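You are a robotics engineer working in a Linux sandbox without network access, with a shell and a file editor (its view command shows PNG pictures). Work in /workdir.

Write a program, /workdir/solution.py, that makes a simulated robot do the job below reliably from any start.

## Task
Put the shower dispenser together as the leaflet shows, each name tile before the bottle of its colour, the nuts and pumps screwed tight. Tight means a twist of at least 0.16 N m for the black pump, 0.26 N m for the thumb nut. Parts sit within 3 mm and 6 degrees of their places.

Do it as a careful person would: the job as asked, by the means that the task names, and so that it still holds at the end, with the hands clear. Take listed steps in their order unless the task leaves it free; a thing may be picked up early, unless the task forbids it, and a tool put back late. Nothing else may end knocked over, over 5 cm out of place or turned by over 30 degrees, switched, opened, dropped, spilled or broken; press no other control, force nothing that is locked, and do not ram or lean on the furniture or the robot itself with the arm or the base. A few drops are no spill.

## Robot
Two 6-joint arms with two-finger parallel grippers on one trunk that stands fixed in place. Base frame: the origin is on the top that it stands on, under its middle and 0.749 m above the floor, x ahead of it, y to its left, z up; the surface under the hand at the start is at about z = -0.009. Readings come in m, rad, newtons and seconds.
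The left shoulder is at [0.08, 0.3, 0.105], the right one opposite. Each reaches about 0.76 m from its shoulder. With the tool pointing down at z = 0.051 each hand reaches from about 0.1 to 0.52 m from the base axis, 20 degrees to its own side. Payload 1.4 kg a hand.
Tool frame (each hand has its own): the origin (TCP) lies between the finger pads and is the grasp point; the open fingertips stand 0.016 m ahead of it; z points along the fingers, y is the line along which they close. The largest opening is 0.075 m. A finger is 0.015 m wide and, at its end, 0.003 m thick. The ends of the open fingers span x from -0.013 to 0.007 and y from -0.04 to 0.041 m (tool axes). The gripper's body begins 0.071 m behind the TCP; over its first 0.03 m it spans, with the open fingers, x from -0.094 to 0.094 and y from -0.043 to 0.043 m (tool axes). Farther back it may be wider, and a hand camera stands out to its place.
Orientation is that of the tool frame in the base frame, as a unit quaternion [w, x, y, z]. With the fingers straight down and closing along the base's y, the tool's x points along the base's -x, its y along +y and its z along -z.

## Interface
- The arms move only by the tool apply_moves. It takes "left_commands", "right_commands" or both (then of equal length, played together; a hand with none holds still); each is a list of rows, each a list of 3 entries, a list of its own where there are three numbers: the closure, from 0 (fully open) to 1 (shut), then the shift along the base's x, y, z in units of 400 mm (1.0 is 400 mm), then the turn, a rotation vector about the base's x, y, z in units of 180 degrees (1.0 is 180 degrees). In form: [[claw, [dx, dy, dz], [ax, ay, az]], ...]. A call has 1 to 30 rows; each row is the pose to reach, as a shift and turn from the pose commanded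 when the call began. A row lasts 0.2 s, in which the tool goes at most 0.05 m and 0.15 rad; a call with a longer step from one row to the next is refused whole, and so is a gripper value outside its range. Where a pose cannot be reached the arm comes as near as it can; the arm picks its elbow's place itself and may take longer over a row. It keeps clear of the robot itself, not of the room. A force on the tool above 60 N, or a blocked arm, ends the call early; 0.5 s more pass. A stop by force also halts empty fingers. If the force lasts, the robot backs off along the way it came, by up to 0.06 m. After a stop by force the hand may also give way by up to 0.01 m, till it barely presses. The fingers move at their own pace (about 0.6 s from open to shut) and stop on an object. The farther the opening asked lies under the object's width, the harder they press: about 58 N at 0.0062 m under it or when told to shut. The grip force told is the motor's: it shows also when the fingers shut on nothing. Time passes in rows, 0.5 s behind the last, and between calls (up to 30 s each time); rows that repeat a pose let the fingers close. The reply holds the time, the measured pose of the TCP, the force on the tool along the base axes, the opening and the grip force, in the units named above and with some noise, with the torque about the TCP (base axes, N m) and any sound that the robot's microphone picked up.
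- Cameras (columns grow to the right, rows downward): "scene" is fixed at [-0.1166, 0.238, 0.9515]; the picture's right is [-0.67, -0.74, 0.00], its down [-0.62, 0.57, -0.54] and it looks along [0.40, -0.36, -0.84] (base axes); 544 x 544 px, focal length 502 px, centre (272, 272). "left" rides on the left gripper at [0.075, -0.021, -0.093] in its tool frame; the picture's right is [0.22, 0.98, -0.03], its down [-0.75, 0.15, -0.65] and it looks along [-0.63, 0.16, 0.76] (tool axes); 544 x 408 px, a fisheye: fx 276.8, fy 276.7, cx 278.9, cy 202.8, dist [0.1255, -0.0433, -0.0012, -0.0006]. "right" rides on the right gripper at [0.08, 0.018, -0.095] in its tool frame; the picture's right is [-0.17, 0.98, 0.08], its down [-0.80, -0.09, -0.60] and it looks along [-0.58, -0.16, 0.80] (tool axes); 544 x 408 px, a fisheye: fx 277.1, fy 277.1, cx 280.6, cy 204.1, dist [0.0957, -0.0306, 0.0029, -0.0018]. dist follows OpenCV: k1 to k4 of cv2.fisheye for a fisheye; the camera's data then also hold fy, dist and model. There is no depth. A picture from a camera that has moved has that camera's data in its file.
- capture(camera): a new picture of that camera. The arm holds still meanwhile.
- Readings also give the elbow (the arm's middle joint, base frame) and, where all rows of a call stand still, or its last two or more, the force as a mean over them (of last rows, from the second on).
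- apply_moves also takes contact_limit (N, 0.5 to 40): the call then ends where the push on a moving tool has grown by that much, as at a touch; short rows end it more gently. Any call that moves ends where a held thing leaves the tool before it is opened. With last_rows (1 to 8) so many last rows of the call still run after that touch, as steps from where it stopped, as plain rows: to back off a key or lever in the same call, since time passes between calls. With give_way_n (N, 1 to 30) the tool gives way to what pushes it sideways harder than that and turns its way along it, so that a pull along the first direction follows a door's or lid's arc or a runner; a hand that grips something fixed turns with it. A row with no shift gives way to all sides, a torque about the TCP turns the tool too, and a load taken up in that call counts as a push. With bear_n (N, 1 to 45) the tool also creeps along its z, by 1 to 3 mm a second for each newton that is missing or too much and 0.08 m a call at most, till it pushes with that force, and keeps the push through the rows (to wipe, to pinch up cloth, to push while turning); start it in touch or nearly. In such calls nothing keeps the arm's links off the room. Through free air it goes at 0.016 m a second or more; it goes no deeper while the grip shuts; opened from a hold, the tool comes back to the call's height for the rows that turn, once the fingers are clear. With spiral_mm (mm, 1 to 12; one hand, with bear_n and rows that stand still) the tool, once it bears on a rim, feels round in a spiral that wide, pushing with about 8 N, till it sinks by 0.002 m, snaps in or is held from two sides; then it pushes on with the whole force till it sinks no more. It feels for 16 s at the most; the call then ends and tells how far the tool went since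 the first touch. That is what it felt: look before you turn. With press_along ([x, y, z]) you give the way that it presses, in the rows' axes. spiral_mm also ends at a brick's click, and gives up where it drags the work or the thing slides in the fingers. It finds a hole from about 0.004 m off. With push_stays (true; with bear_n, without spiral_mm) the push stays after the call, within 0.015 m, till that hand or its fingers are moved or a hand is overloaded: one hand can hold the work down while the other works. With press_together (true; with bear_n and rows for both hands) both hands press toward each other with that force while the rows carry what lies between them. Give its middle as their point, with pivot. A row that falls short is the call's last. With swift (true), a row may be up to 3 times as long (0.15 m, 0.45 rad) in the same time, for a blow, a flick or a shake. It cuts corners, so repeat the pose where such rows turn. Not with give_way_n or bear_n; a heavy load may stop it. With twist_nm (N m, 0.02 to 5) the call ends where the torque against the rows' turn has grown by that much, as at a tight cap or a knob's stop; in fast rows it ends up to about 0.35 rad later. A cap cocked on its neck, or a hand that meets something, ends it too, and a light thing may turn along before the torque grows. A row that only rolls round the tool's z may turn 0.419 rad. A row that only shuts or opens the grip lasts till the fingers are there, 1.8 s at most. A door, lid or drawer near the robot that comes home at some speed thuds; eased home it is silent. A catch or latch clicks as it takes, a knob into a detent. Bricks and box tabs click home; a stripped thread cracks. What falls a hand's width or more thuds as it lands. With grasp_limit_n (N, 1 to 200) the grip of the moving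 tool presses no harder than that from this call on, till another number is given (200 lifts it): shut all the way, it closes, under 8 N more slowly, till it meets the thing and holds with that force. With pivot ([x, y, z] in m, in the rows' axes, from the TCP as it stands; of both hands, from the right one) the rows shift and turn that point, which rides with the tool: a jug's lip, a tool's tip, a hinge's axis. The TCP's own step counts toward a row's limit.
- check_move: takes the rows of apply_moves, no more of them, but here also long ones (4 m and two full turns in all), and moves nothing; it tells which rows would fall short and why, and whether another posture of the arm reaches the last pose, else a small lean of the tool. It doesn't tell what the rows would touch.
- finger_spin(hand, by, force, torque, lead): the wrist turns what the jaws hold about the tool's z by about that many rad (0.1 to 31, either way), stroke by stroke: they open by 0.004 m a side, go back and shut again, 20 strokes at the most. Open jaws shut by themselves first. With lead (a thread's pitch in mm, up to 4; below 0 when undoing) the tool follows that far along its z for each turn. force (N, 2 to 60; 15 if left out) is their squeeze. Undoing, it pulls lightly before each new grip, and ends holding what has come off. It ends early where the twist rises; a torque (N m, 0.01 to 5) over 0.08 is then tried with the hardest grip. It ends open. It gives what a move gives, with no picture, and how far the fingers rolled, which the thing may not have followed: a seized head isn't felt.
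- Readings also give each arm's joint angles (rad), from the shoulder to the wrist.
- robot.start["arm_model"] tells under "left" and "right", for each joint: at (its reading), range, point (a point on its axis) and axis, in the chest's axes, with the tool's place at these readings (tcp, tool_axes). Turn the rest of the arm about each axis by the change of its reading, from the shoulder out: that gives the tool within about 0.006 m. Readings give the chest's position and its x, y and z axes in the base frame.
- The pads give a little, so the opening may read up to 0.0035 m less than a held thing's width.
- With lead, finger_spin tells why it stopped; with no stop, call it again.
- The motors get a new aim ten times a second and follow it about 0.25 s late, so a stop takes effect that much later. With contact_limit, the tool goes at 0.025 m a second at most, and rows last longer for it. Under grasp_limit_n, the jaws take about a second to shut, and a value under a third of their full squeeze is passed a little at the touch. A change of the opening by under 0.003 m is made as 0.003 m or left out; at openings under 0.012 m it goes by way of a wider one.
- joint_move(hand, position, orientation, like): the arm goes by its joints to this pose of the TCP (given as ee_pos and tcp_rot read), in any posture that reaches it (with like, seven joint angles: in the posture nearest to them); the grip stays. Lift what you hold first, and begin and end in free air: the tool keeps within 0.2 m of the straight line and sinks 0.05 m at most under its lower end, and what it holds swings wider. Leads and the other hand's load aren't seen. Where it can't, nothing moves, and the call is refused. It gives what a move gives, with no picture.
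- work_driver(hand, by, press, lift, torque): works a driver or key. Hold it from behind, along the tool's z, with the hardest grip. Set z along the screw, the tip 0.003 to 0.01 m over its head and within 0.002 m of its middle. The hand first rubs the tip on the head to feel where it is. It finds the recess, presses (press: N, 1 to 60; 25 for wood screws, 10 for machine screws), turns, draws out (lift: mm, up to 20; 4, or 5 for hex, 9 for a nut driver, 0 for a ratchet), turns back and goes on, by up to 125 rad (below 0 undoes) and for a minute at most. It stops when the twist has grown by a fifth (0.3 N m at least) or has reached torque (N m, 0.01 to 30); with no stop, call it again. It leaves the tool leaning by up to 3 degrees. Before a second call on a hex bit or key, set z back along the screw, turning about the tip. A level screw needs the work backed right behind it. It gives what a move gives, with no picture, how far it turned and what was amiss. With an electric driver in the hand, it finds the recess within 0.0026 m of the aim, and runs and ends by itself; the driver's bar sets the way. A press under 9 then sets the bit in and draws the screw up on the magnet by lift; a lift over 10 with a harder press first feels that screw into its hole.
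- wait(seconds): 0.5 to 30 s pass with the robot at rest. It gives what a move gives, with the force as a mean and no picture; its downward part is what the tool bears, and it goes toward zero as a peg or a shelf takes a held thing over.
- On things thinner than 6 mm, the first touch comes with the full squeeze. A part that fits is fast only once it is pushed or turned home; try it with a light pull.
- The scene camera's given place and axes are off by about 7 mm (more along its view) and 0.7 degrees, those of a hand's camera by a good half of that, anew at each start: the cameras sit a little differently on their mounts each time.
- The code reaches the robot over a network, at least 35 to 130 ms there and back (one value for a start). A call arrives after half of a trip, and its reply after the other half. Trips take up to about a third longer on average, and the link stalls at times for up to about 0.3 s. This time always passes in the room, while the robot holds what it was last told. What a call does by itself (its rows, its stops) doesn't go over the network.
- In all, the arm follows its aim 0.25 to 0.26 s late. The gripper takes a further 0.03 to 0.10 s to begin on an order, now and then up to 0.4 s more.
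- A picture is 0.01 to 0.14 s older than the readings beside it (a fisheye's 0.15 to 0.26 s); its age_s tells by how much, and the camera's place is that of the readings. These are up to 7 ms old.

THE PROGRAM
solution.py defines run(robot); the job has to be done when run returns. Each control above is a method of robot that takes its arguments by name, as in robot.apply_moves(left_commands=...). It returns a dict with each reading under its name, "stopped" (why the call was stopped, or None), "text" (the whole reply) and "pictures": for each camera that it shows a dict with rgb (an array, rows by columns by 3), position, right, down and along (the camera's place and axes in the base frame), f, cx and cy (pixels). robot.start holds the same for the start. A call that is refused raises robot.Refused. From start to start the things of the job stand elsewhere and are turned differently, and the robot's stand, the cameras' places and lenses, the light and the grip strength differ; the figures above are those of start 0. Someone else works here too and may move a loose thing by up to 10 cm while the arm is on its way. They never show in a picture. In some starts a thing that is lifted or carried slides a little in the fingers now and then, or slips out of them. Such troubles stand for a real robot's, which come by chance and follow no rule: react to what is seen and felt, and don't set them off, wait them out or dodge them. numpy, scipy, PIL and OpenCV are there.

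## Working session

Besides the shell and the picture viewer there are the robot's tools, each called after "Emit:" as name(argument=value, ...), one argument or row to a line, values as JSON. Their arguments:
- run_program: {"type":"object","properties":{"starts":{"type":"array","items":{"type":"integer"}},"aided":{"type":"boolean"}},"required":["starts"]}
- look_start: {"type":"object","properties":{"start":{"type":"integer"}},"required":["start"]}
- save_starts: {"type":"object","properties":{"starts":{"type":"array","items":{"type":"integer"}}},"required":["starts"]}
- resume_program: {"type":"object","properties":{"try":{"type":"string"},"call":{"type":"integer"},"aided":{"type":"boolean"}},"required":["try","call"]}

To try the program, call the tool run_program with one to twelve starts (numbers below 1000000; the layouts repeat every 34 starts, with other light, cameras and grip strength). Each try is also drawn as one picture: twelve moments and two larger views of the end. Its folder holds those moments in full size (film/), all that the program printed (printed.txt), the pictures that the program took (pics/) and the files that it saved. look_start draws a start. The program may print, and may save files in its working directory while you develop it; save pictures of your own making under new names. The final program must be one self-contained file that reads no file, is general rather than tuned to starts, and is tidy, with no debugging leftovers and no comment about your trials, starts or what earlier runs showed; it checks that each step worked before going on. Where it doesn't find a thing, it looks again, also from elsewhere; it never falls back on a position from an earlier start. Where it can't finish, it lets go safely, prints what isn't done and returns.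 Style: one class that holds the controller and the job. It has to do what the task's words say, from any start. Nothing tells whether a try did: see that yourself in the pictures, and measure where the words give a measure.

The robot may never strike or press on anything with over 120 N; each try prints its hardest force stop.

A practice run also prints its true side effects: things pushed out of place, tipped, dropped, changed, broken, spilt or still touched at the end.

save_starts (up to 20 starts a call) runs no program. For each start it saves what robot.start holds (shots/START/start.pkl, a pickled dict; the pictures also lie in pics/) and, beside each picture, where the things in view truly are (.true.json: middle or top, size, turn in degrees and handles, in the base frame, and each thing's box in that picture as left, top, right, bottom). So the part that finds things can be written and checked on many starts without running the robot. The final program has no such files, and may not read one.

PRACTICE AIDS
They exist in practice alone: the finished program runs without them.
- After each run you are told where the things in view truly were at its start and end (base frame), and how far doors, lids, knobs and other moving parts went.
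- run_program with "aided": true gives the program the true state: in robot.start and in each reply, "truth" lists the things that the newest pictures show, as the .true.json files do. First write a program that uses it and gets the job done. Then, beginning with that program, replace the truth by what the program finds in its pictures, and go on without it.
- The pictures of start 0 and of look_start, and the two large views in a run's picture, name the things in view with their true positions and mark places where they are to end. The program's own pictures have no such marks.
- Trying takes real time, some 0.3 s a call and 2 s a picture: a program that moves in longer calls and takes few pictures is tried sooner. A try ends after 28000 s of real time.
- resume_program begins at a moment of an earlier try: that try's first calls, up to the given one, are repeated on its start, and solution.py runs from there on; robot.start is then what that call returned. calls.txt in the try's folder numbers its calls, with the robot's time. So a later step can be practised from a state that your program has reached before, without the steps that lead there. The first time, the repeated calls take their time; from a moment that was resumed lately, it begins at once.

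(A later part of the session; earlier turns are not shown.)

Emit:
run_program(
  starts=[68,69,70,71,72,73,74,75,76,77,78,79],
  aided=true,
)

```text
start 68: the program ran to its end; ended at 3575 s after 1648 calls; force stops 0; side effects: none; picture: runs/043_start68/film.png
truly, at the start (base frame, m): orange bottle middle [0.406, 0.202, 0.062], turned 49.0 degrees; orange name tile middle [0.264, 0.168, 0.015], turned -93.0 degrees; cream bottle middle [0.109, -0.017, 0.062], turned -9.0 degrees; cream name tile middle [0.26, 0.088, 0.015], turned -93.0 degrees; teal bottle middle [0.442, -0.17, 0.062], turned -24.0 degrees; teal name tile middle [0.257, 0.007, 0.015], turned 87.0 degrees; locking bar middle [0.185, -0.17, 0.007], turned 92.0 degrees; black pump middle [0.107, -0.559, 0.012], turned -120.0 degrees; black pump middle [0.194, -0.597, 0.012], turned -67.0 degrees; black pump middle [0.455, -0.371, 0.012], turned 55.0 degrees; thumb nut middle [0.085, -0.492, -0.001], turned 129.0 degrees; thumb nut middle [0.176, -0.577, -0.001], turned -165.0 degrees; dispenser stand middle [0.326, -0.236, 0.061], turned -88.0 degrees; tile holder middle [0.26, 0.088, -0.001], turned -93.0 degrees; pump holder middle [0.382, -0.567, 0.104], turned -57.0 degrees; bar rest middle [0.185, -0.17, -0.003], turned -95.0 degrees
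truly, at the end (base frame, m): orange bottle middle [0.339, -0.155, 0.07], turned 0.0 degrees; orange name tile middle [0.278, -0.155, 0.026], turned -89.0 degrees; cream bottle middle [0.341, -0.236, 0.07], turned -90.0 degrees; cream name tile middle [0.281, -0.236, 0.026], turned -89.0 degrees; teal bottle middle [0.342, -0.317, 0.07], turned 91.0 degrees; teal name tile middle [0.282, -0.317, 0.026], turned -89.0 degrees; locking bar middle [0.341, -0.235, 0.117], turned -89.0 degrees; black pump middle [0.348, -0.237, 0.105], turned 79.0 degrees; black pump middle [0.348, -0.322, 0.105], turned 53.0 degrees; black pump middle [0.347, -0.156, 0.105], turned 81.0 degrees; thumb nut middle [0.338, -0.096, 0.128], turned -31.0 degrees; thumb nut middle [0.343, -0.376, 0.128], turned -29.0 degrees; dispenser stand middle [0.323, -0.236, 0.061], turned -89.0 degrees; pump holder middle [0.382, -0.567, 0.104], turned -57.0 degrees
Mishap: the nut is not in the fingers as it should be
A nut is tight after 6.78 turns.
A nut is tight after 6.80 turns.
A pump is tight after 2.18 turns.
A pump is tight after 2.19 turns.
A pump is tight after 2.19 turns.
The dispenser is assembled.

start 69: the program ran to its end; ended at 4521 s after 2186 calls; force stops 0; side effects: none; picture: runs/043_start69/film.png
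truly, at the start (base frame, m): orange bottle middle [0.548, 0.301, 0.058], turned 127.0 degrees; orange name tile middle [0.304, 0.329, 0.014], turned 58.0 degrees; cream bottle middle [0.407, -0.017, 0.058], turned 25.0 degrees; cream name tile middle [0.264, 0.264, 0.014], turned 58.0 degrees; teal bottle middle [0.153, 0.199, 0.058], turned 147.0 degrees; teal name tile middle [0.345, 0.393, 0.014], turned 58.0 degrees; locking bar middle [0.145, -0.005, 0.008], turned 84.0 degrees; black pump middle [0.293, -0.344, 0.013], turned -178.0 degrees; black pump middle [0.344, -0.465, 0.018], turned -82.0 degrees; black pump middle [0.187, -0.368, 0.018], turned -75.0 degrees; thumb nut middle [0.152, -0.327, -0.002], turned 18.0 degrees; thumb nut middle [0.539, -0.293, -0.002], turned -42.0 degrees; pump holder middle [0.295, -0.285, 0.041], turned -57.0 degrees; tile holder middle [0.304, 0.329, -0.001], turned -122.0 degrees; dispenser stand middle [0.281, 0.005, 0.057], turned -96.0 degrees; leaflet middle [0.616, -0.016, 0.116], turned -91.0 degrees
truly, at the end (base frame, m): orange bottle middle [0.316, 0.077, 0.066], turned -13.0 degrees; cream bottle middle [0.3, 0.003, 0.066], turned -13.0 degrees; cream name tile middle [0.245, 0.015, 0.024], turned -102.0 degrees; teal bottle middle [0.283, -0.071, 0.066], turned 167.0 degrees; teal name tile middle [0.229, -0.06, 0.03], turned 78.0 degrees; locking bar middle [0.299, 0.004, 0.109], turned 78.0 degrees; black pump middle [0.276, -0.071, 0.098], turned -85.0 degrees; black pump middle [0.293, 0.0, 0.098], turned -64.0 degrees; thumb nut middle [0.272, -0.125, 0.12], turned 52.0 degrees; pump holder middle [0.295, -0.285, 0.041], turned -57.0 degrees; tile holder middle [0.305, 0.329, -0.001], turned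 -122.0 degrees
A nut is tight after 6.85 turns.
Mishap: the nut is not in the fingers as it should be
Mishap: the nut does not sit in its place
Mishap: something keeps the fingers from the nut
A nut is tight after 6.90 turns.
Mishap: the seat is out of reach with this grip
A pump is tight after 1.71 turns.
A pump is tight after 1.72 turns.
A pump is tight after 1.72 turns.
The dispenser is assembled.

start 70: the program ran to its end; ended at 3425 s after 1652 calls; force stops 0; side effects: none; picture: runs/043_start70/film.png
truly, at the start (base frame, m): orange bottle middle [0.422, 0.054, 0.062], turned 112.0 degrees; orange name tile middle [0.33, 0.273, 0.02], turned 72.0 degrees; cream bottle middle [0.069, 0.132, 0.062], turned 24.0 degrees; cream name tile middle [0.308, 0.204, 0.02], turned 72.0 degrees; teal bottle middle [0.42, 0.228, 0.062], turned 20.0 degrees; teal name tile middle [0.285, 0.136, 0.02], turned 72.0 degrees; locking bar middle [0.168, -0.168, 0.016], turned 85.0 degrees; black pump middle [0.312, -0.366, 0.01], turned -23.0 degrees; black pump middle [0.111, -0.522, 0.01], turned -113.0 degrees; black pump middle [0.387, -0.492, 0.011], turned -13.0 degrees; thumb nut middle [0.409, -0.219, 0.005], turned -69.0 degrees; thumb nut middle [0.346, -0.303, 0.005], turned -158.0 degrees; tile holder middle [0.308, 0.204, 0.006], turned -108.0 degrees; dispenser stand middle [0.306, -0.095, 0.061], turned -88.0 degrees; bar rest middle [0.166, -0.168, 0.006], turned -93.0 degrees; leaflet middle [0.586, -0.066, 0.14], turned -97.0 degrees
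truly, at the end (base frame, m): orange bottle middle [0.318, -0.022, 0.069], turned 91.0 degrees; orange name tile middle [0.265, -0.023, 0.03], turned 91.0 degrees; cream bottle middle [0.321, -0.094, 0.069], turned 1.0 degrees; cream name tile middle [0.267, -0.096, 0.03], turned 92.0 degrees; teal bottle middle [0.323, -0.166, 0.069], turned 91.0 degrees; teal name tile middle [0.27, -0.167, 0.03], turned -89.0 degrees; locking bar middle [0.32, -0.094, 0.11], turned 92.0 degrees; black pump middle [0.314, -0.092, 0.1], turned -104.0 degrees; black pump middle [0.316, -0.164, 0.1], turned -108.0 degrees; black pump middle [0.311, -0.021, 0.1], turned -105.0 degrees; thumb nut middle [0.325, -0.219, 0.121], turned 174.0 degrees; thumb nut middle [0.317, 0.031, 0.121], turned -112.0 degrees; pump holder middle [0.188, -0.5, 0.099], turned 112.0 degrees; tile holder middle [0.308, 0.205, 0.006], turned -108.0 degrees
Mishap: the nut is not in the fingers as it should be
A nut is tight after 5.25 turns.
A nut is tight after 5.24 turns.
A pump is tight after 1.73 turns.
A pump is tight after 1.74 turns.
A pump is tight after 1.75 turns.
The dispenser is assembled.

start 71: the program ran to its end; ended at 4226 s after 1985 calls; force stops 0; side effects: none; picture: runs/043_start71/film.png
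truly, at the start (base frame, m): orange bottle middle [0.253, 0.372, 0.063], turned 36.0 degrees; orange name tile middle [0.221, 0.277, 0.018], turned 84.0 degrees; cream bottle middle [0.438, 0.291, 0.063], turned -68.0 degrees; cream name tile middle [0.205, 0.12, 0.018], turned 84.0 degrees; teal bottle middle [0.45, -0.113, 0.063], turned 122.0 degrees; teal name tile middle [0.213, 0.198, 0.018], turned 84.0 degrees; locking bar middle [0.205, -0.089, 0.011], turned -87.0 degrees; black pump middle [0.319, -0.301, 0.023], turned -15.0 degrees; black pump middle [0.489, -0.322, 0.008], turned -20.0 degrees; black pump middle [0.174, -0.51, 0.007], turned -100.0 degrees; thumb nut middle [0.162, -0.357, 0.002], turned 13.0 degrees; thumb nut middle [0.142, -0.111, 0.002], turned -10.0 degrees; pump holder middle [0.363, -0.396, 0.046], turned -87.0 degrees; tile holder middle [0.213, 0.198, 0.002], turned -96.0 degrees; dispenser stand middle [0.322, -0.088, 0.062], turned -86.0 degrees; leaflet middle [0.626, -0.129, 0.123], turned -90.0 degrees
truly, at the end (base frame, m): orange bottle middle [0.331, -0.008, 0.071], turned 4.0 degrees; orange name tile middle [0.273, -0.012, 0.028], turned -86.0 degrees; cream bottle middle [0.337, -0.087, 0.071], turned -87.0 degrees; cream name tile middle [0.279, -0.091, 0.028], turned 94.0 degrees; teal bottle middle [0.343, -0.165, 0.071], turned -177.0 degrees; teal name tile middle [0.285, -0.169, 0.028], turned 94.0 degrees; locking bar middle [0.338, -0.086, 0.116], turned -85.0 degrees; black pump middle [0.348, -0.171, 0.105], turned 39.0 degrees; black pump middle [0.336, -0.015, 0.105], turned 36.0 degrees; black pump middle [0.342, -0.093, 0.105], turned 37.0 degrees; thumb nut middle [0.327, 0.049, 0.127],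 turned 28.0 degrees; thumb nut middle [0.348, -0.223, 0.127], turned -51.0 degrees; pump holder middle [0.363, -0.396, 0.046], turned -87.0 degrees; tile holder middle [0.214, 0.199, 0.002], turned -96.0 degrees
A nut is tight after 5.11 turns.
Mishap: the nut is not in the fingers as it should be
Mishap: the nut does not sit in its place
A nut is tight after 5.11 turns.
A pump is tight after 2.35 turns.
A pump is tight after 2.35 turns.
A pump is tight after 2.35 turns.
The dispenser is assembled.

start 72: the program ran to its end; ended at 3534 s after 1691 calls; force stops 0; side effects: none; picture: runs/043_start72/film.png
truly, at the start (base frame, m): orange bottle middle [0.485, 0.574, 0.059], turned 154.0 degrees; orange name tile middle [0.33, 0.611, 0.016], turned 77.0 degrees; cream name tile middle [0.295, 0.465, 0.016], turned 77.0 degrees; teal bottle middle [0.144, 0.548, 0.059], turned -144.0 degrees; teal name tile middle [0.312, 0.538, 0.016], turned 77.0 degrees; locking bar middle [0.246, 0.223, 0.009], turned 85.0 degrees; black pump middle [0.224, 0.046, 0.005], turned 40.0 degrees; black pump middle [0.467, 0.265, 0.013], turned 174.0 degrees; black pump middle [0.238, -0.089, 0.018], turned 150.0 degrees; thumb nut middle [0.125, 0.049, 0.0], turned -155.0 degrees; thumb nut middle [0.517, 0.185, 0.0], turned -7.0 degrees; dispenser stand middle [0.344, 0.208, 0.058], turned -95.0 degrees; pump holder middle [0.402, -0.128, 0.043], turned -113.0 degrees; bar rest middle [0.246, 0.223, 0.0], turned -94.0 degrees; tile holder middle [0.312, 0.538, 0.001], turned -103.0 degrees; leaflet middle [0.652, 0.123, 0.116], turned -97.0 degrees
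truly, at the end (base frame, m): orange bottle middle [0.366, 0.281, 0.067], turned -6.0 degrees; orange name tile middle [0.311, 0.287, 0.026], turned 85.0 degrees; cream bottle middle [0.36, 0.207, 0.067], turned 174.0 degrees; cream name tile middle [0.304, 0.211, 0.026], turned 84.0 degrees; teal bottle middle [0.353, 0.132, 0.067], turned 84.0 degrees; teal name tile middle [0.297, 0.136, 0.026], turned 84.0 degrees; locking bar middle [0.36, 0.206, 0.11], turned 85.0 degrees; black pump middle [0.355, 0.212, 0.099], turned -138.0 degrees; black pump middle [0.349, 0.138, 0.099], turned -147.0 degrees; black pump middle [0.363, 0.288, 0.099], turned -153.0 degrees; thumb nut middle [0.348, 0.077, 0.12], turned 112.0 degrees; thumb nut middle [0.372, 0.336, 0.12], turned -58.0 degrees; dispenser stand middle [0.344, 0.208, 0.058], turned -95.0 degrees; bar rest middle [0.246, 0.223, 0.0], turned -94.0 degrees; pump holder middle [0.402, -0.128, 0.043], turned -113.0 degrees
Mishap: the bar is not in the fingers as it should be
A nut is tight after 6.31 turns.
A nut is tight after 6.33 turns.
A pump is tight after 1.88 turns.
A pump is tight after 1.88 turns.
A pump is tight after 1.87 turns.
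The dispenser is assembled.

start 73: the program ran to its end; ended at 3650 s after 1665 calls; force stops 0; side effects: none; picture: runs/043_start73/film.png
truly, at the start (base frame, m): orange bottle middle [0.486, 0.44, 0.058], turned 30.0 degrees; orange name tile middle [0.477, 0.317, 0.014], turned 35.0 degrees; cream bottle middle [0.321, 0.398, 0.058], turned -33.0 degrees; cream name tile middle [0.415, 0.273, 0.014], turned 35.0 degrees; teal bottle middle [0.607, 0.294, 0.058], turned 47.0 degrees; teal name tile middle [0.539, 0.361, 0.014], turned 35.0 degrees; locking bar middle [0.205, 0.169, 0.009], turned 43.0 degrees; black pump middle [0.128, -0.125, 0.017], turned -108.0 degrees; black pump middle [-0.05, -0.129, 0.013], turned 74.0 degrees; black pump middle [-0.001, 0.155, 0.017], turned -82.0 degrees; thumb nut middle [0.35, 0.001, -0.002], turned 35.0 degrees; thumb nut middle [-0.043, 0.089, -0.002], turned -85.0 degrees; tile holder middle [0.477, 0.317, -0.001], turned -145.0 degrees; bar rest middle [0.205, 0.17, -0.002], turned -136.0 degrees; dispenser stand middle [0.268, 0.056, 0.057], turned -134.0 degrees; pump holder middle [0.035, -0.144, 0.042], turned -145.0 degrees
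truly, at the end (base frame, m): orange bottle middle [0.333, 0.099, 0.066], turned -135.0 degrees; orange name tile middle [0.292, 0.138, 0.024], turned 45.0 degrees; cream bottle middle [0.28, 0.045, 0.066], turned -134.0 degrees; cream name tile middle [0.24, 0.084, 0.024], turned -134.0 degrees; teal bottle middle [0.228, -0.011, 0.066], turned 45.0 degrees; teal name tile middle [0.186, 0.028, 0.024], turned 46.0 degrees; locking bar middle [0.281, 0.045, 0.11], turned 46.0 degrees; black pump middle [0.225, -0.018, 0.098], turned -23.0 degrees; black pump middle [0.327, 0.096, 0.098], turned -64.0 degrees; black pump middle [0.277, 0.051, 0.098], turned -155.0 degrees; thumb nut middle [0.372, 0.139, 0.12], turned 93.0 degrees; thumb nut middle [0.189, -0.051, 0.12], turned 139.0 degrees
Mishap: the bar is not in the fingers as it should be
Mishap: there is no clear way for the left arm
A nut is tight after 5.31 turns.
Mishap: there is no clear way for the left arm
Mishap: there is no clear way for the left arm
Mishap: there is no clear way for the left arm
A nut is tight after 5.32 turns.
A pump is tight after 1.89 turns.
A pump is tight after 1.89 turns.
Mishap: there is no clear way for the right arm
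A pump is tight after 1.89 turns.
The dispenser is assembled.

start 74: the program ran to its end; ended at 3609 s after 1686 calls; force stops 0; side effects: none; picture: runs/043_start74/film.png
truly, at the start (base frame, m): orange bottle middle [0.454, 0.2, 0.062], turned 114.0 degrees; orange name tile middle [0.248, 0.332, 0.019], turned 117.0 degrees; cream bottle middle [0.346, 0.359, 0.062], turned 146.0 degrees; cream name tile middle [0.214, 0.399, 0.019], turned 117.0 degrees; teal bottle middle [0.419, 0.502, 0.062], turned 131.0 degrees; teal name tile middle [0.18, 0.466, 0.019], turned 117.0 degrees; locking bar middle [0.219, 0.026, 0.014], turned 98.0 degrees; black pump middle [0.235, -0.374, 0.022], turned 2.0 degrees; black pump middle [0.417, 0.121, 0.016], turned 76.0 degrees; black pump middle [0.34, -0.305, 0.008], turned 70.0 degrees; thumb nut middle [0.448, -0.002, 0.003], turned 49.0 degrees; thumb nut middle [0.131, -0.053, 0.003], turned -155.0 degrees; pump holder middle [0.388, -0.234, 0.102], turned 121.0 degrees; tile holder middle [0.214, 0.399, 0.004], turned -63.0 degrees; dispenser stand middle [0.318, 0.081, 0.061], turned -83.0 degrees; leaflet middle [0.637, 0.133, 0.139], turned -81.0 degrees
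truly, at the end (base frame, m): orange bottle middle [0.326, 0.158, 0.07], turned 96.0 degrees; orange name tile middle [0.27, 0.151, 0.029], turned 97.0 degrees; cream bottle middle [0.335, 0.083, 0.07], turned -174.0 degrees; cream name tile middle [0.279, 0.077, 0.029], turned -84.0 degrees; teal bottle middle [0.344, 0.008, 0.07], turned 96.0 degrees; teal name tile middle [0.288, 0.002, 0.029], turned 98.0 degrees; locking bar middle [0.336, 0.084, 0.114], turned 97.0 degrees; black pump middle [0.348, 0.014, 0.102], turned 142.0 degrees; black pump middle [0.341, 0.087, 0.102], turned 120.0 degrees; black pump middle [0.332, 0.161, 0.102], turned 115.0 degrees; thumb nut middle [0.319, 0.213, 0.124], turned 147.0 degrees; pump holder middle [0.388, -0.234, 0.102], turned 121.0 degrees; tile holder middle [0.215, 0.4, 0.004], turned -63.0 degrees
A nut is tight after 5.93 turns.
A nut is tight after 5.93 turns.
A pump is tight after 2.16 turns.
A pump is tight after 2.17 turns.
A pump is tight after 2.16 turns.
The dispenser is assembled.

start 75: the program ran to its end; ended at 3389 s after 1674 calls; force stops 0; side effects: none; picture: runs/043_start75/film.png
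truly, at the start (base frame, m): orange bottle middle [0.454, 0.139, 0.064], turned -20.0 degrees; orange name tile middle [0.346, 0.6, 0.022], turned -95.0 degrees; cream bottle middle [0.484, 0.474, 0.064], turned 22.0 degrees; cream name tile middle [0.332, 0.452, 0.022], turned -95.0 degrees; teal bottle middle [0.569, 0.661, 0.064], turned 14.0 degrees; teal name tile middle [0.339, 0.526, 0.022], turned 85.0 degrees; locking bar middle [0.232, 0.209, 0.017], turned 84.0 degrees; black pump middle [0.292, -0.199, 0.011], turned -1.0 degrees; black pump middle [0.365, -0.072, 0.019], turned 80.0 degrees; black pump middle [0.322, -0.16, 0.011], turned -136.0 degrees; thumb nut middle [0.125, 0.202, 0.006], turned -179.0 degrees; thumb nut middle [0.053, 0.159, 0.006], turned 136.0 degrees; tile holder middle [0.339, 0.526, 0.007], turned -95.0 degrees; pump holder middle [0.396, -0.065, 0.048], turned -62.0 degrees; bar rest middle [0.23, 0.211, 0.006], turned -94.0 degrees; dispenser stand middle [0.353, 0.231, 0.063], turned -97.0 degrees
truly, at the end (base frame, m): orange bottle middle [0.374, 0.305, 0.072], turned -101.0 degrees; orange name tile middle [0.32, 0.314, 0.031], turned -100.0 degrees; cream bottle middle [0.362, 0.232, 0.072], turned -11.0 degrees; cream name tile middle [0.306, 0.242, 0.032], turned 80.0 degrees; teal bottle middle [0.349, 0.159, 0.072], turned -10.0 degrees; teal name tile middle [0.295, 0.169, 0.031], turned 80.0 degrees; locking bar middle [0.362, 0.232, 0.114], turned -100.0 degrees; black pump middle [0.369, 0.231, 0.103], turned 78.0 degrees; black pump middle [0.377, 0.298, 0.103], turned 19.0 degrees; black pump middle [0.355, 0.155, 0.103], turned 51.0 degrees; thumb nut middle [0.34, 0.106, 0.125], turned 16.0 degrees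; thumb nut middle [0.384, 0.359, 0.125], turned 65.0 degrees; dispenser stand middle [0.346, 0.235, 0.063], turned -100.0 degrees; bar rest middle [0.23, 0.211, 0.006], turned -94.0 degrees
A nut is tight after 6.03 turns.
A nut is tight after 6.05 turns.
A pump is tight after 2.29 turns.
A pump is tight after 2.30 turns.
A pump is tight after 2.30 turns.
The dispenser is assembled.

start 76: the program ran to its end; ended at 3428 s after 1544 calls; force stops 0; side effects: none; picture: runs/043_start76/film.png
truly, at the start (base frame, m): orange bottle middle [0.351, -0.011, 0.064], turned -105.0 degrees; orange name tile middle [0.287, 0.041, 0.02], turned 92.0 degrees; cream bottle middle [0.438, 0.011, 0.064], turned 178.0 degrees; cream name tile middle [0.284, 0.117, 0.02], turned 92.0 degrees; teal bottle middle [0.425, 0.171, 0.064], turned 25.0 degrees; teal name tile middle [0.281, 0.193, 0.02], turned 92.0 degrees; locking bar middle [0.242, -0.243, 0.013], turned -88.0 degrees; black pump middle [0.238, -0.606, 0.017], turned 14.0 degrees; black pump middle [0.174, -0.481, 0.024], turned -64.0 degrees; black pump middle [0.175, -0.654, 0.018], turned -131.0 degrees; thumb nut middle [0.308, -0.606, 0.004], turned 128.0 degrees; thumb nut middle [0.437, -0.178, 0.004], turned 56.0 degrees; dispenser stand middle [0.348, -0.216, 0.063], turned -87.0 degrees; bar rest middle [0.243, -0.239, 0.003], turned -80.0 degrees; tile holder middle [0.284, 0.117, 0.005], turned -88.0 degrees; pump holder middle [0.431, -0.552, 0.103], turned 97.0 degrees
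truly, at the end (base frame, m): orange bottle middle [0.357, -0.139, 0.072], turned 2.0 degrees; orange name tile middle [0.3, -0.142, 0.03], turned 94.0 degrees; cream bottle middle [0.36, -0.214, 0.072], turned -88.0 degrees; cream name tile middle [0.304, -0.217, 0.03], turned 93.0 degrees; teal bottle middle [0.364, -0.29, 0.072], turned -88.0 degrees; teal name tile middle [0.307, -0.293, 0.03], turned 93.0 degrees; locking bar middle [0.361, -0.214, 0.115], turned -87.0 degrees; black pump middle [0.36, -0.132, 0.104], turned 153.0 degrees; black pump middle [0.369, -0.285, 0.104], turned 138.0 degrees; black pump middle [0.365, -0.209, 0.104], turned 136.0 degrees; thumb nut middle [0.366, -0.346, 0.126], turned 72.0 degrees; thumb nut middle [0.354, -0.083, 0.126], turned 137.0 degrees; bar rest middle [0.243, -0.239, 0.003], turned -80.0 degrees; dispenser stand middle [0.344, -0.215, 0.063], turned -87.0 degrees; pump holder middle [0.431, -0.552, 0.103], turned 97.0 degrees
A nut is tight after 7.32 turns.
A nut is tight after 7.33 turns.
A pump is tight after 2.02 turns.
A pump is tight after 1.99 turns.
A pump is tight after 1.99 turns.
The dispenser is assembled.

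start 77: the program ran to its end; ended at 3694 s after 1781 calls; force stops 0; side effects: none; picture: runs/043_start77/film.png
truly, at the start (base frame, m): orange bottle middle [0.496, -0.127, 0.055], turned -88.0 degrees; orange name tile middle [0.268, 0.162, 0.013], turned 101.0 degrees; cream bottle middle [0.434, 0.145, 0.055], turned 139.0 degrees; cream name tile middle [0.254, 0.234, 0.013], turned 101.0 degrees; teal bottle middle [0.1, -0.034, 0.055], turned -58.0 degrees; teal name tile middle [0.241, 0.306, 0.013], turned 101.0 degrees; locking bar middle [0.249, -0.1, 0.007], turned 94.0 degrees; black pump middle [0.329, -0.434, 0.017], turned -11.0 degrees; black pump middle [0.351, -0.552, 0.004], turned 156.0 degrees; black pump middle [0.269, -0.377, 0.003], turned 175.0 degrees; thumb nut middle [0.131, -0.239, -0.002], turned 148.0 degrees; thumb nut middle [0.189, -0.402, -0.002], turned -12.0 degrees; tile holder middle [0.254, 0.234, -0.002], turned -79.0 degrees; dispenser stand middle [0.365, -0.137, 0.054], turned -101.0 degrees; pump holder middle [0.464, -0.471, 0.039], turned -108.0 degrees; bar rest middle [0.246, -0.097, -0.003], turned -86.0 degrees
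truly, at the end (base frame, m): orange bottle middle [0.385, -0.063, 0.063], turned -12.0 degrees; orange name tile middle [0.331, -0.052, 0.023], turned 78.0 degrees; cream bottle middle [0.37, -0.134, 0.063], turned 77.0 degrees; cream name tile middle [0.316, -0.124, 0.023], turned 80.0 degrees; teal bottle middle [0.355, -0.206, 0.063], turned -13.0 degrees; teal name tile middle [0.302, -0.195, 0.023], turned -102.0 degrees; locking bar middle [0.371, -0.134, 0.105], turned 78.0 degrees; black pump middle [0.354, -0.199, 0.094], turned -166.0 degrees; black pump middle [0.372, -0.128, 0.094], turned 160.0 degrees; black pump middle [0.386, -0.056, 0.094], turned 173.0 degrees; thumb nut middle [0.395, -0.01, 0.115], turned 73.0 degrees; thumb nut middle [0.344, -0.259, 0.115], turned -144.0 degrees; tile holder middle [0.257, 0.235, -0.002], turned -80.0 degrees
A nut is tight after 7.24 turns.
Mishap: the nut is not where it was
Mishap: the nut is not where it was
A nut is tight after 7.21 turns.
A pump is tight after 2.00 turns.
A pump is tight after 2.00 turns.
A pump is tight after 2.00 turns.
The dispenser is assembled.

start 78: the program ran to its end; ended at 4890 s after 2307 calls; force stops 0; side effects: none; picture: runs/043_start78/film.png
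truly, at the start (base frame, m): orange bottle middle [0.298, 0.483, 0.071], turned 74.0 degrees; orange name tile middle [0.157, 0.575, 0.024], turned -80.0 degrees; cream bottle middle [0.277, 0.734, 0.071], turned -150.0 degrees; cream name tile middle [0.172, 0.495, 0.024], turned -80.0 degrees; teal bottle middle [0.341, 0.568, 0.071], turned 27.0 degrees; teal name tile middle [0.142, 0.655, 0.024], turned 100.0 degrees; locking bar middle [0.194, 0.243, 0.016], turned 95.0 degrees; black pump middle [0.273, -0.172, 0.022], turned -97.0 degrees; black pump middle [0.147, 0.032, 0.022], turned 120.0 degrees; black pump middle [0.327, -0.037, 0.023], turned -92.0 degrees; thumb nut middle [0.177, 0.01, 0.007], turned 153.0 degrees; thumb nut middle [0.129, 0.193, 0.007], turned -173.0 degrees; dispenser stand middle [0.321, 0.238, 0.069], turned -83.0 degrees; leaflet middle [0.605, 0.292, 0.137], turned -86.0 degrees; pump holder middle [0.315, -0.08, 0.053], turned -68.0 degrees; bar rest middle [0.194, 0.243, 0.006], turned -85.0 degrees
truly, at the end (base frame, m): orange bottle middle [0.324, 0.325, 0.079], turned -1.0 degrees; orange name tile middle [0.264, 0.324, 0.035], turned -89.0 degrees; cream bottle middle [0.326, 0.243, 0.079], turned -179.0 degrees; cream name tile middle [0.265, 0.243, 0.035], turned -89.0 degrees; teal bottle middle [0.327, 0.162, 0.079], turned 1.0 degrees; teal name tile middle [0.265, 0.161, 0.035], turned 91.0 degrees; locking bar middle [0.325, 0.244, 0.126], turned 90.0 degrees; black pump middle [0.319, 0.165, 0.114], turned -112.0 degrees; black pump middle [0.318, 0.241, 0.114], turned -75.0 degrees; black pump middle [0.318, 0.329, 0.114], turned -123.0 degrees; thumb nut middle [0.324, 0.384, 0.137], turned 148.0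 degrees; thumb nut middle [0.326, 0.103, 0.137], turned 107.0 degrees; dispenser stand middle [0.308, 0.243, 0.069], turned -89.0 degrees; bar rest middle [0.194, 0.243, 0.006], turned -85.0 degrees; pump holder middle [0.315, -0.08, 0.053], turned -68.0 degrees
A nut is tight after 5.94 turns.
A nut is tight after 5.94 turns.
A pump is tight after 1.77 turns.
A pump is tight after 1.74 turns.
Mishap: the pump is not in the fingers as it should be
Mishap: something keeps the fingers from the pump
Mishap: something keeps the fingers from the pump
Mishap: the pump is not in the fingers as it should be
A pump is tight after 1.68 turns.
Mishap: the left arm falls short
Mishap: the left arm falls short
Mishap: the left arm falls short
The dispenser is assembled.

start 79: the program ran to its end; ended at 3326 s after 1650 calls; force stops 0; side effects: none; picture: runs/043_start79/film.png
truly, at the start (base frame, m): orange bottle middle [0.407, 0.018, 0.061], turned 149.0 degrees; orange name tile middle [0.302, 0.045, 0.018], turned 140.0 degrees; cream bottle middle [0.455, -0.291, 0.061], turned -169.0 degrees; cream name tile middle [0.188, 0.142, 0.018], turned 140.0 degrees; teal bottle middle [0.366, 0.108, 0.061], turned -61.0 degrees; teal name tile middle [0.245, 0.094, 0.018], turned 140.0 degrees; locking bar middle [0.181, -0.156, 0.014], turned 97.0 degrees; black pump middle [0.184, -0.451, 0.008], turned -24.0 degrees; black pump middle [0.141, -0.638, 0.008], turned -135.0 degrees; black pump middle [0.264, -0.521, 0.008], turned -101.0 degrees; thumb nut middle [0.176, -0.61, 0.003], turned -170.0 degrees; thumb nut middle [0.469, -0.436, 0.003], turned 17.0 degrees; dispenser stand middle [0.345, -0.213, 0.06], turned -84.0 degrees;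 leaflet middle [0.61, -0.176, 0.137], turned -85.0 degrees; pump holder middle [0.33, -0.502, 0.045], turned -95.0 degrees; tile holder middle [0.245, 0.094, 0.004], turned -40.0 degrees
truly, at the end (base frame, m): orange bottle middle [0.356, -0.119, 0.069], turned 83.0 degrees; orange name tile middle [0.301, -0.114, 0.028], turned 85.0 degrees; cream bottle middle [0.349, -0.193, 0.069], turned 173.0 degrees; cream name tile middle [0.294, -0.187, 0.028], turned 84.0 degrees; teal bottle middle [0.342, -0.268, 0.069], turned -6.0 degrees; teal name tile middle [0.286, -0.262, 0.028], turned 84.0 degrees; locking bar middle [0.348, -0.193, 0.112], turned -96.0 degrees; black pump middle [0.362, -0.124, 0.101], turned 51.0 degrees; black pump middle [0.351, -0.2, 0.101], turned 18.0 degrees; black pump middle [0.344, -0.275, 0.101], turned 18.0 degrees; thumb nut middle [0.362, -0.065, 0.122], turned 46.0 degrees; thumb nut middle [0.336, -0.322, 0.122], turned -52.0 degrees; dispenser stand middle [0.333, -0.192, 0.06], turned -96.0 degrees; pump holder middle [0.33, -0.502, 0.045], turned -95.0 degrees
A nut is tight after 6.35 turns.
A nut is tight after 6.35 turns.
A pump is tight after 2.25 turns.
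A pump is tight after 2.24 turns.
Mishap: there is no clear way for the right arm
A pump is tight after 2.26 turns.
The dispenser is assembled.
```

```bash
cd /workdir && ls && wc -l src/*.py
```

```text
build.py
data
dev
lay.py
lg.sh
m.py
pics
runs
shots
sm.sh
solution.py
src
start0
v
z.py
   116 src/00_geometry.py
   138 src/10_arm.py
   120 src/20_shapes.py
   109 src/25_parts.py
   150 src/30_vision.py
   133 src/35_calibration.py
   182 src/40_finding.py
    80 src/45_grips.py
   117 src/50_motion.py
    88 src/55_paths.py
   259 src/60_seeing.py
   109 src/65_planning.py
   271 src/70_handling.py
    99 src/80_job.py
  1971 total
```

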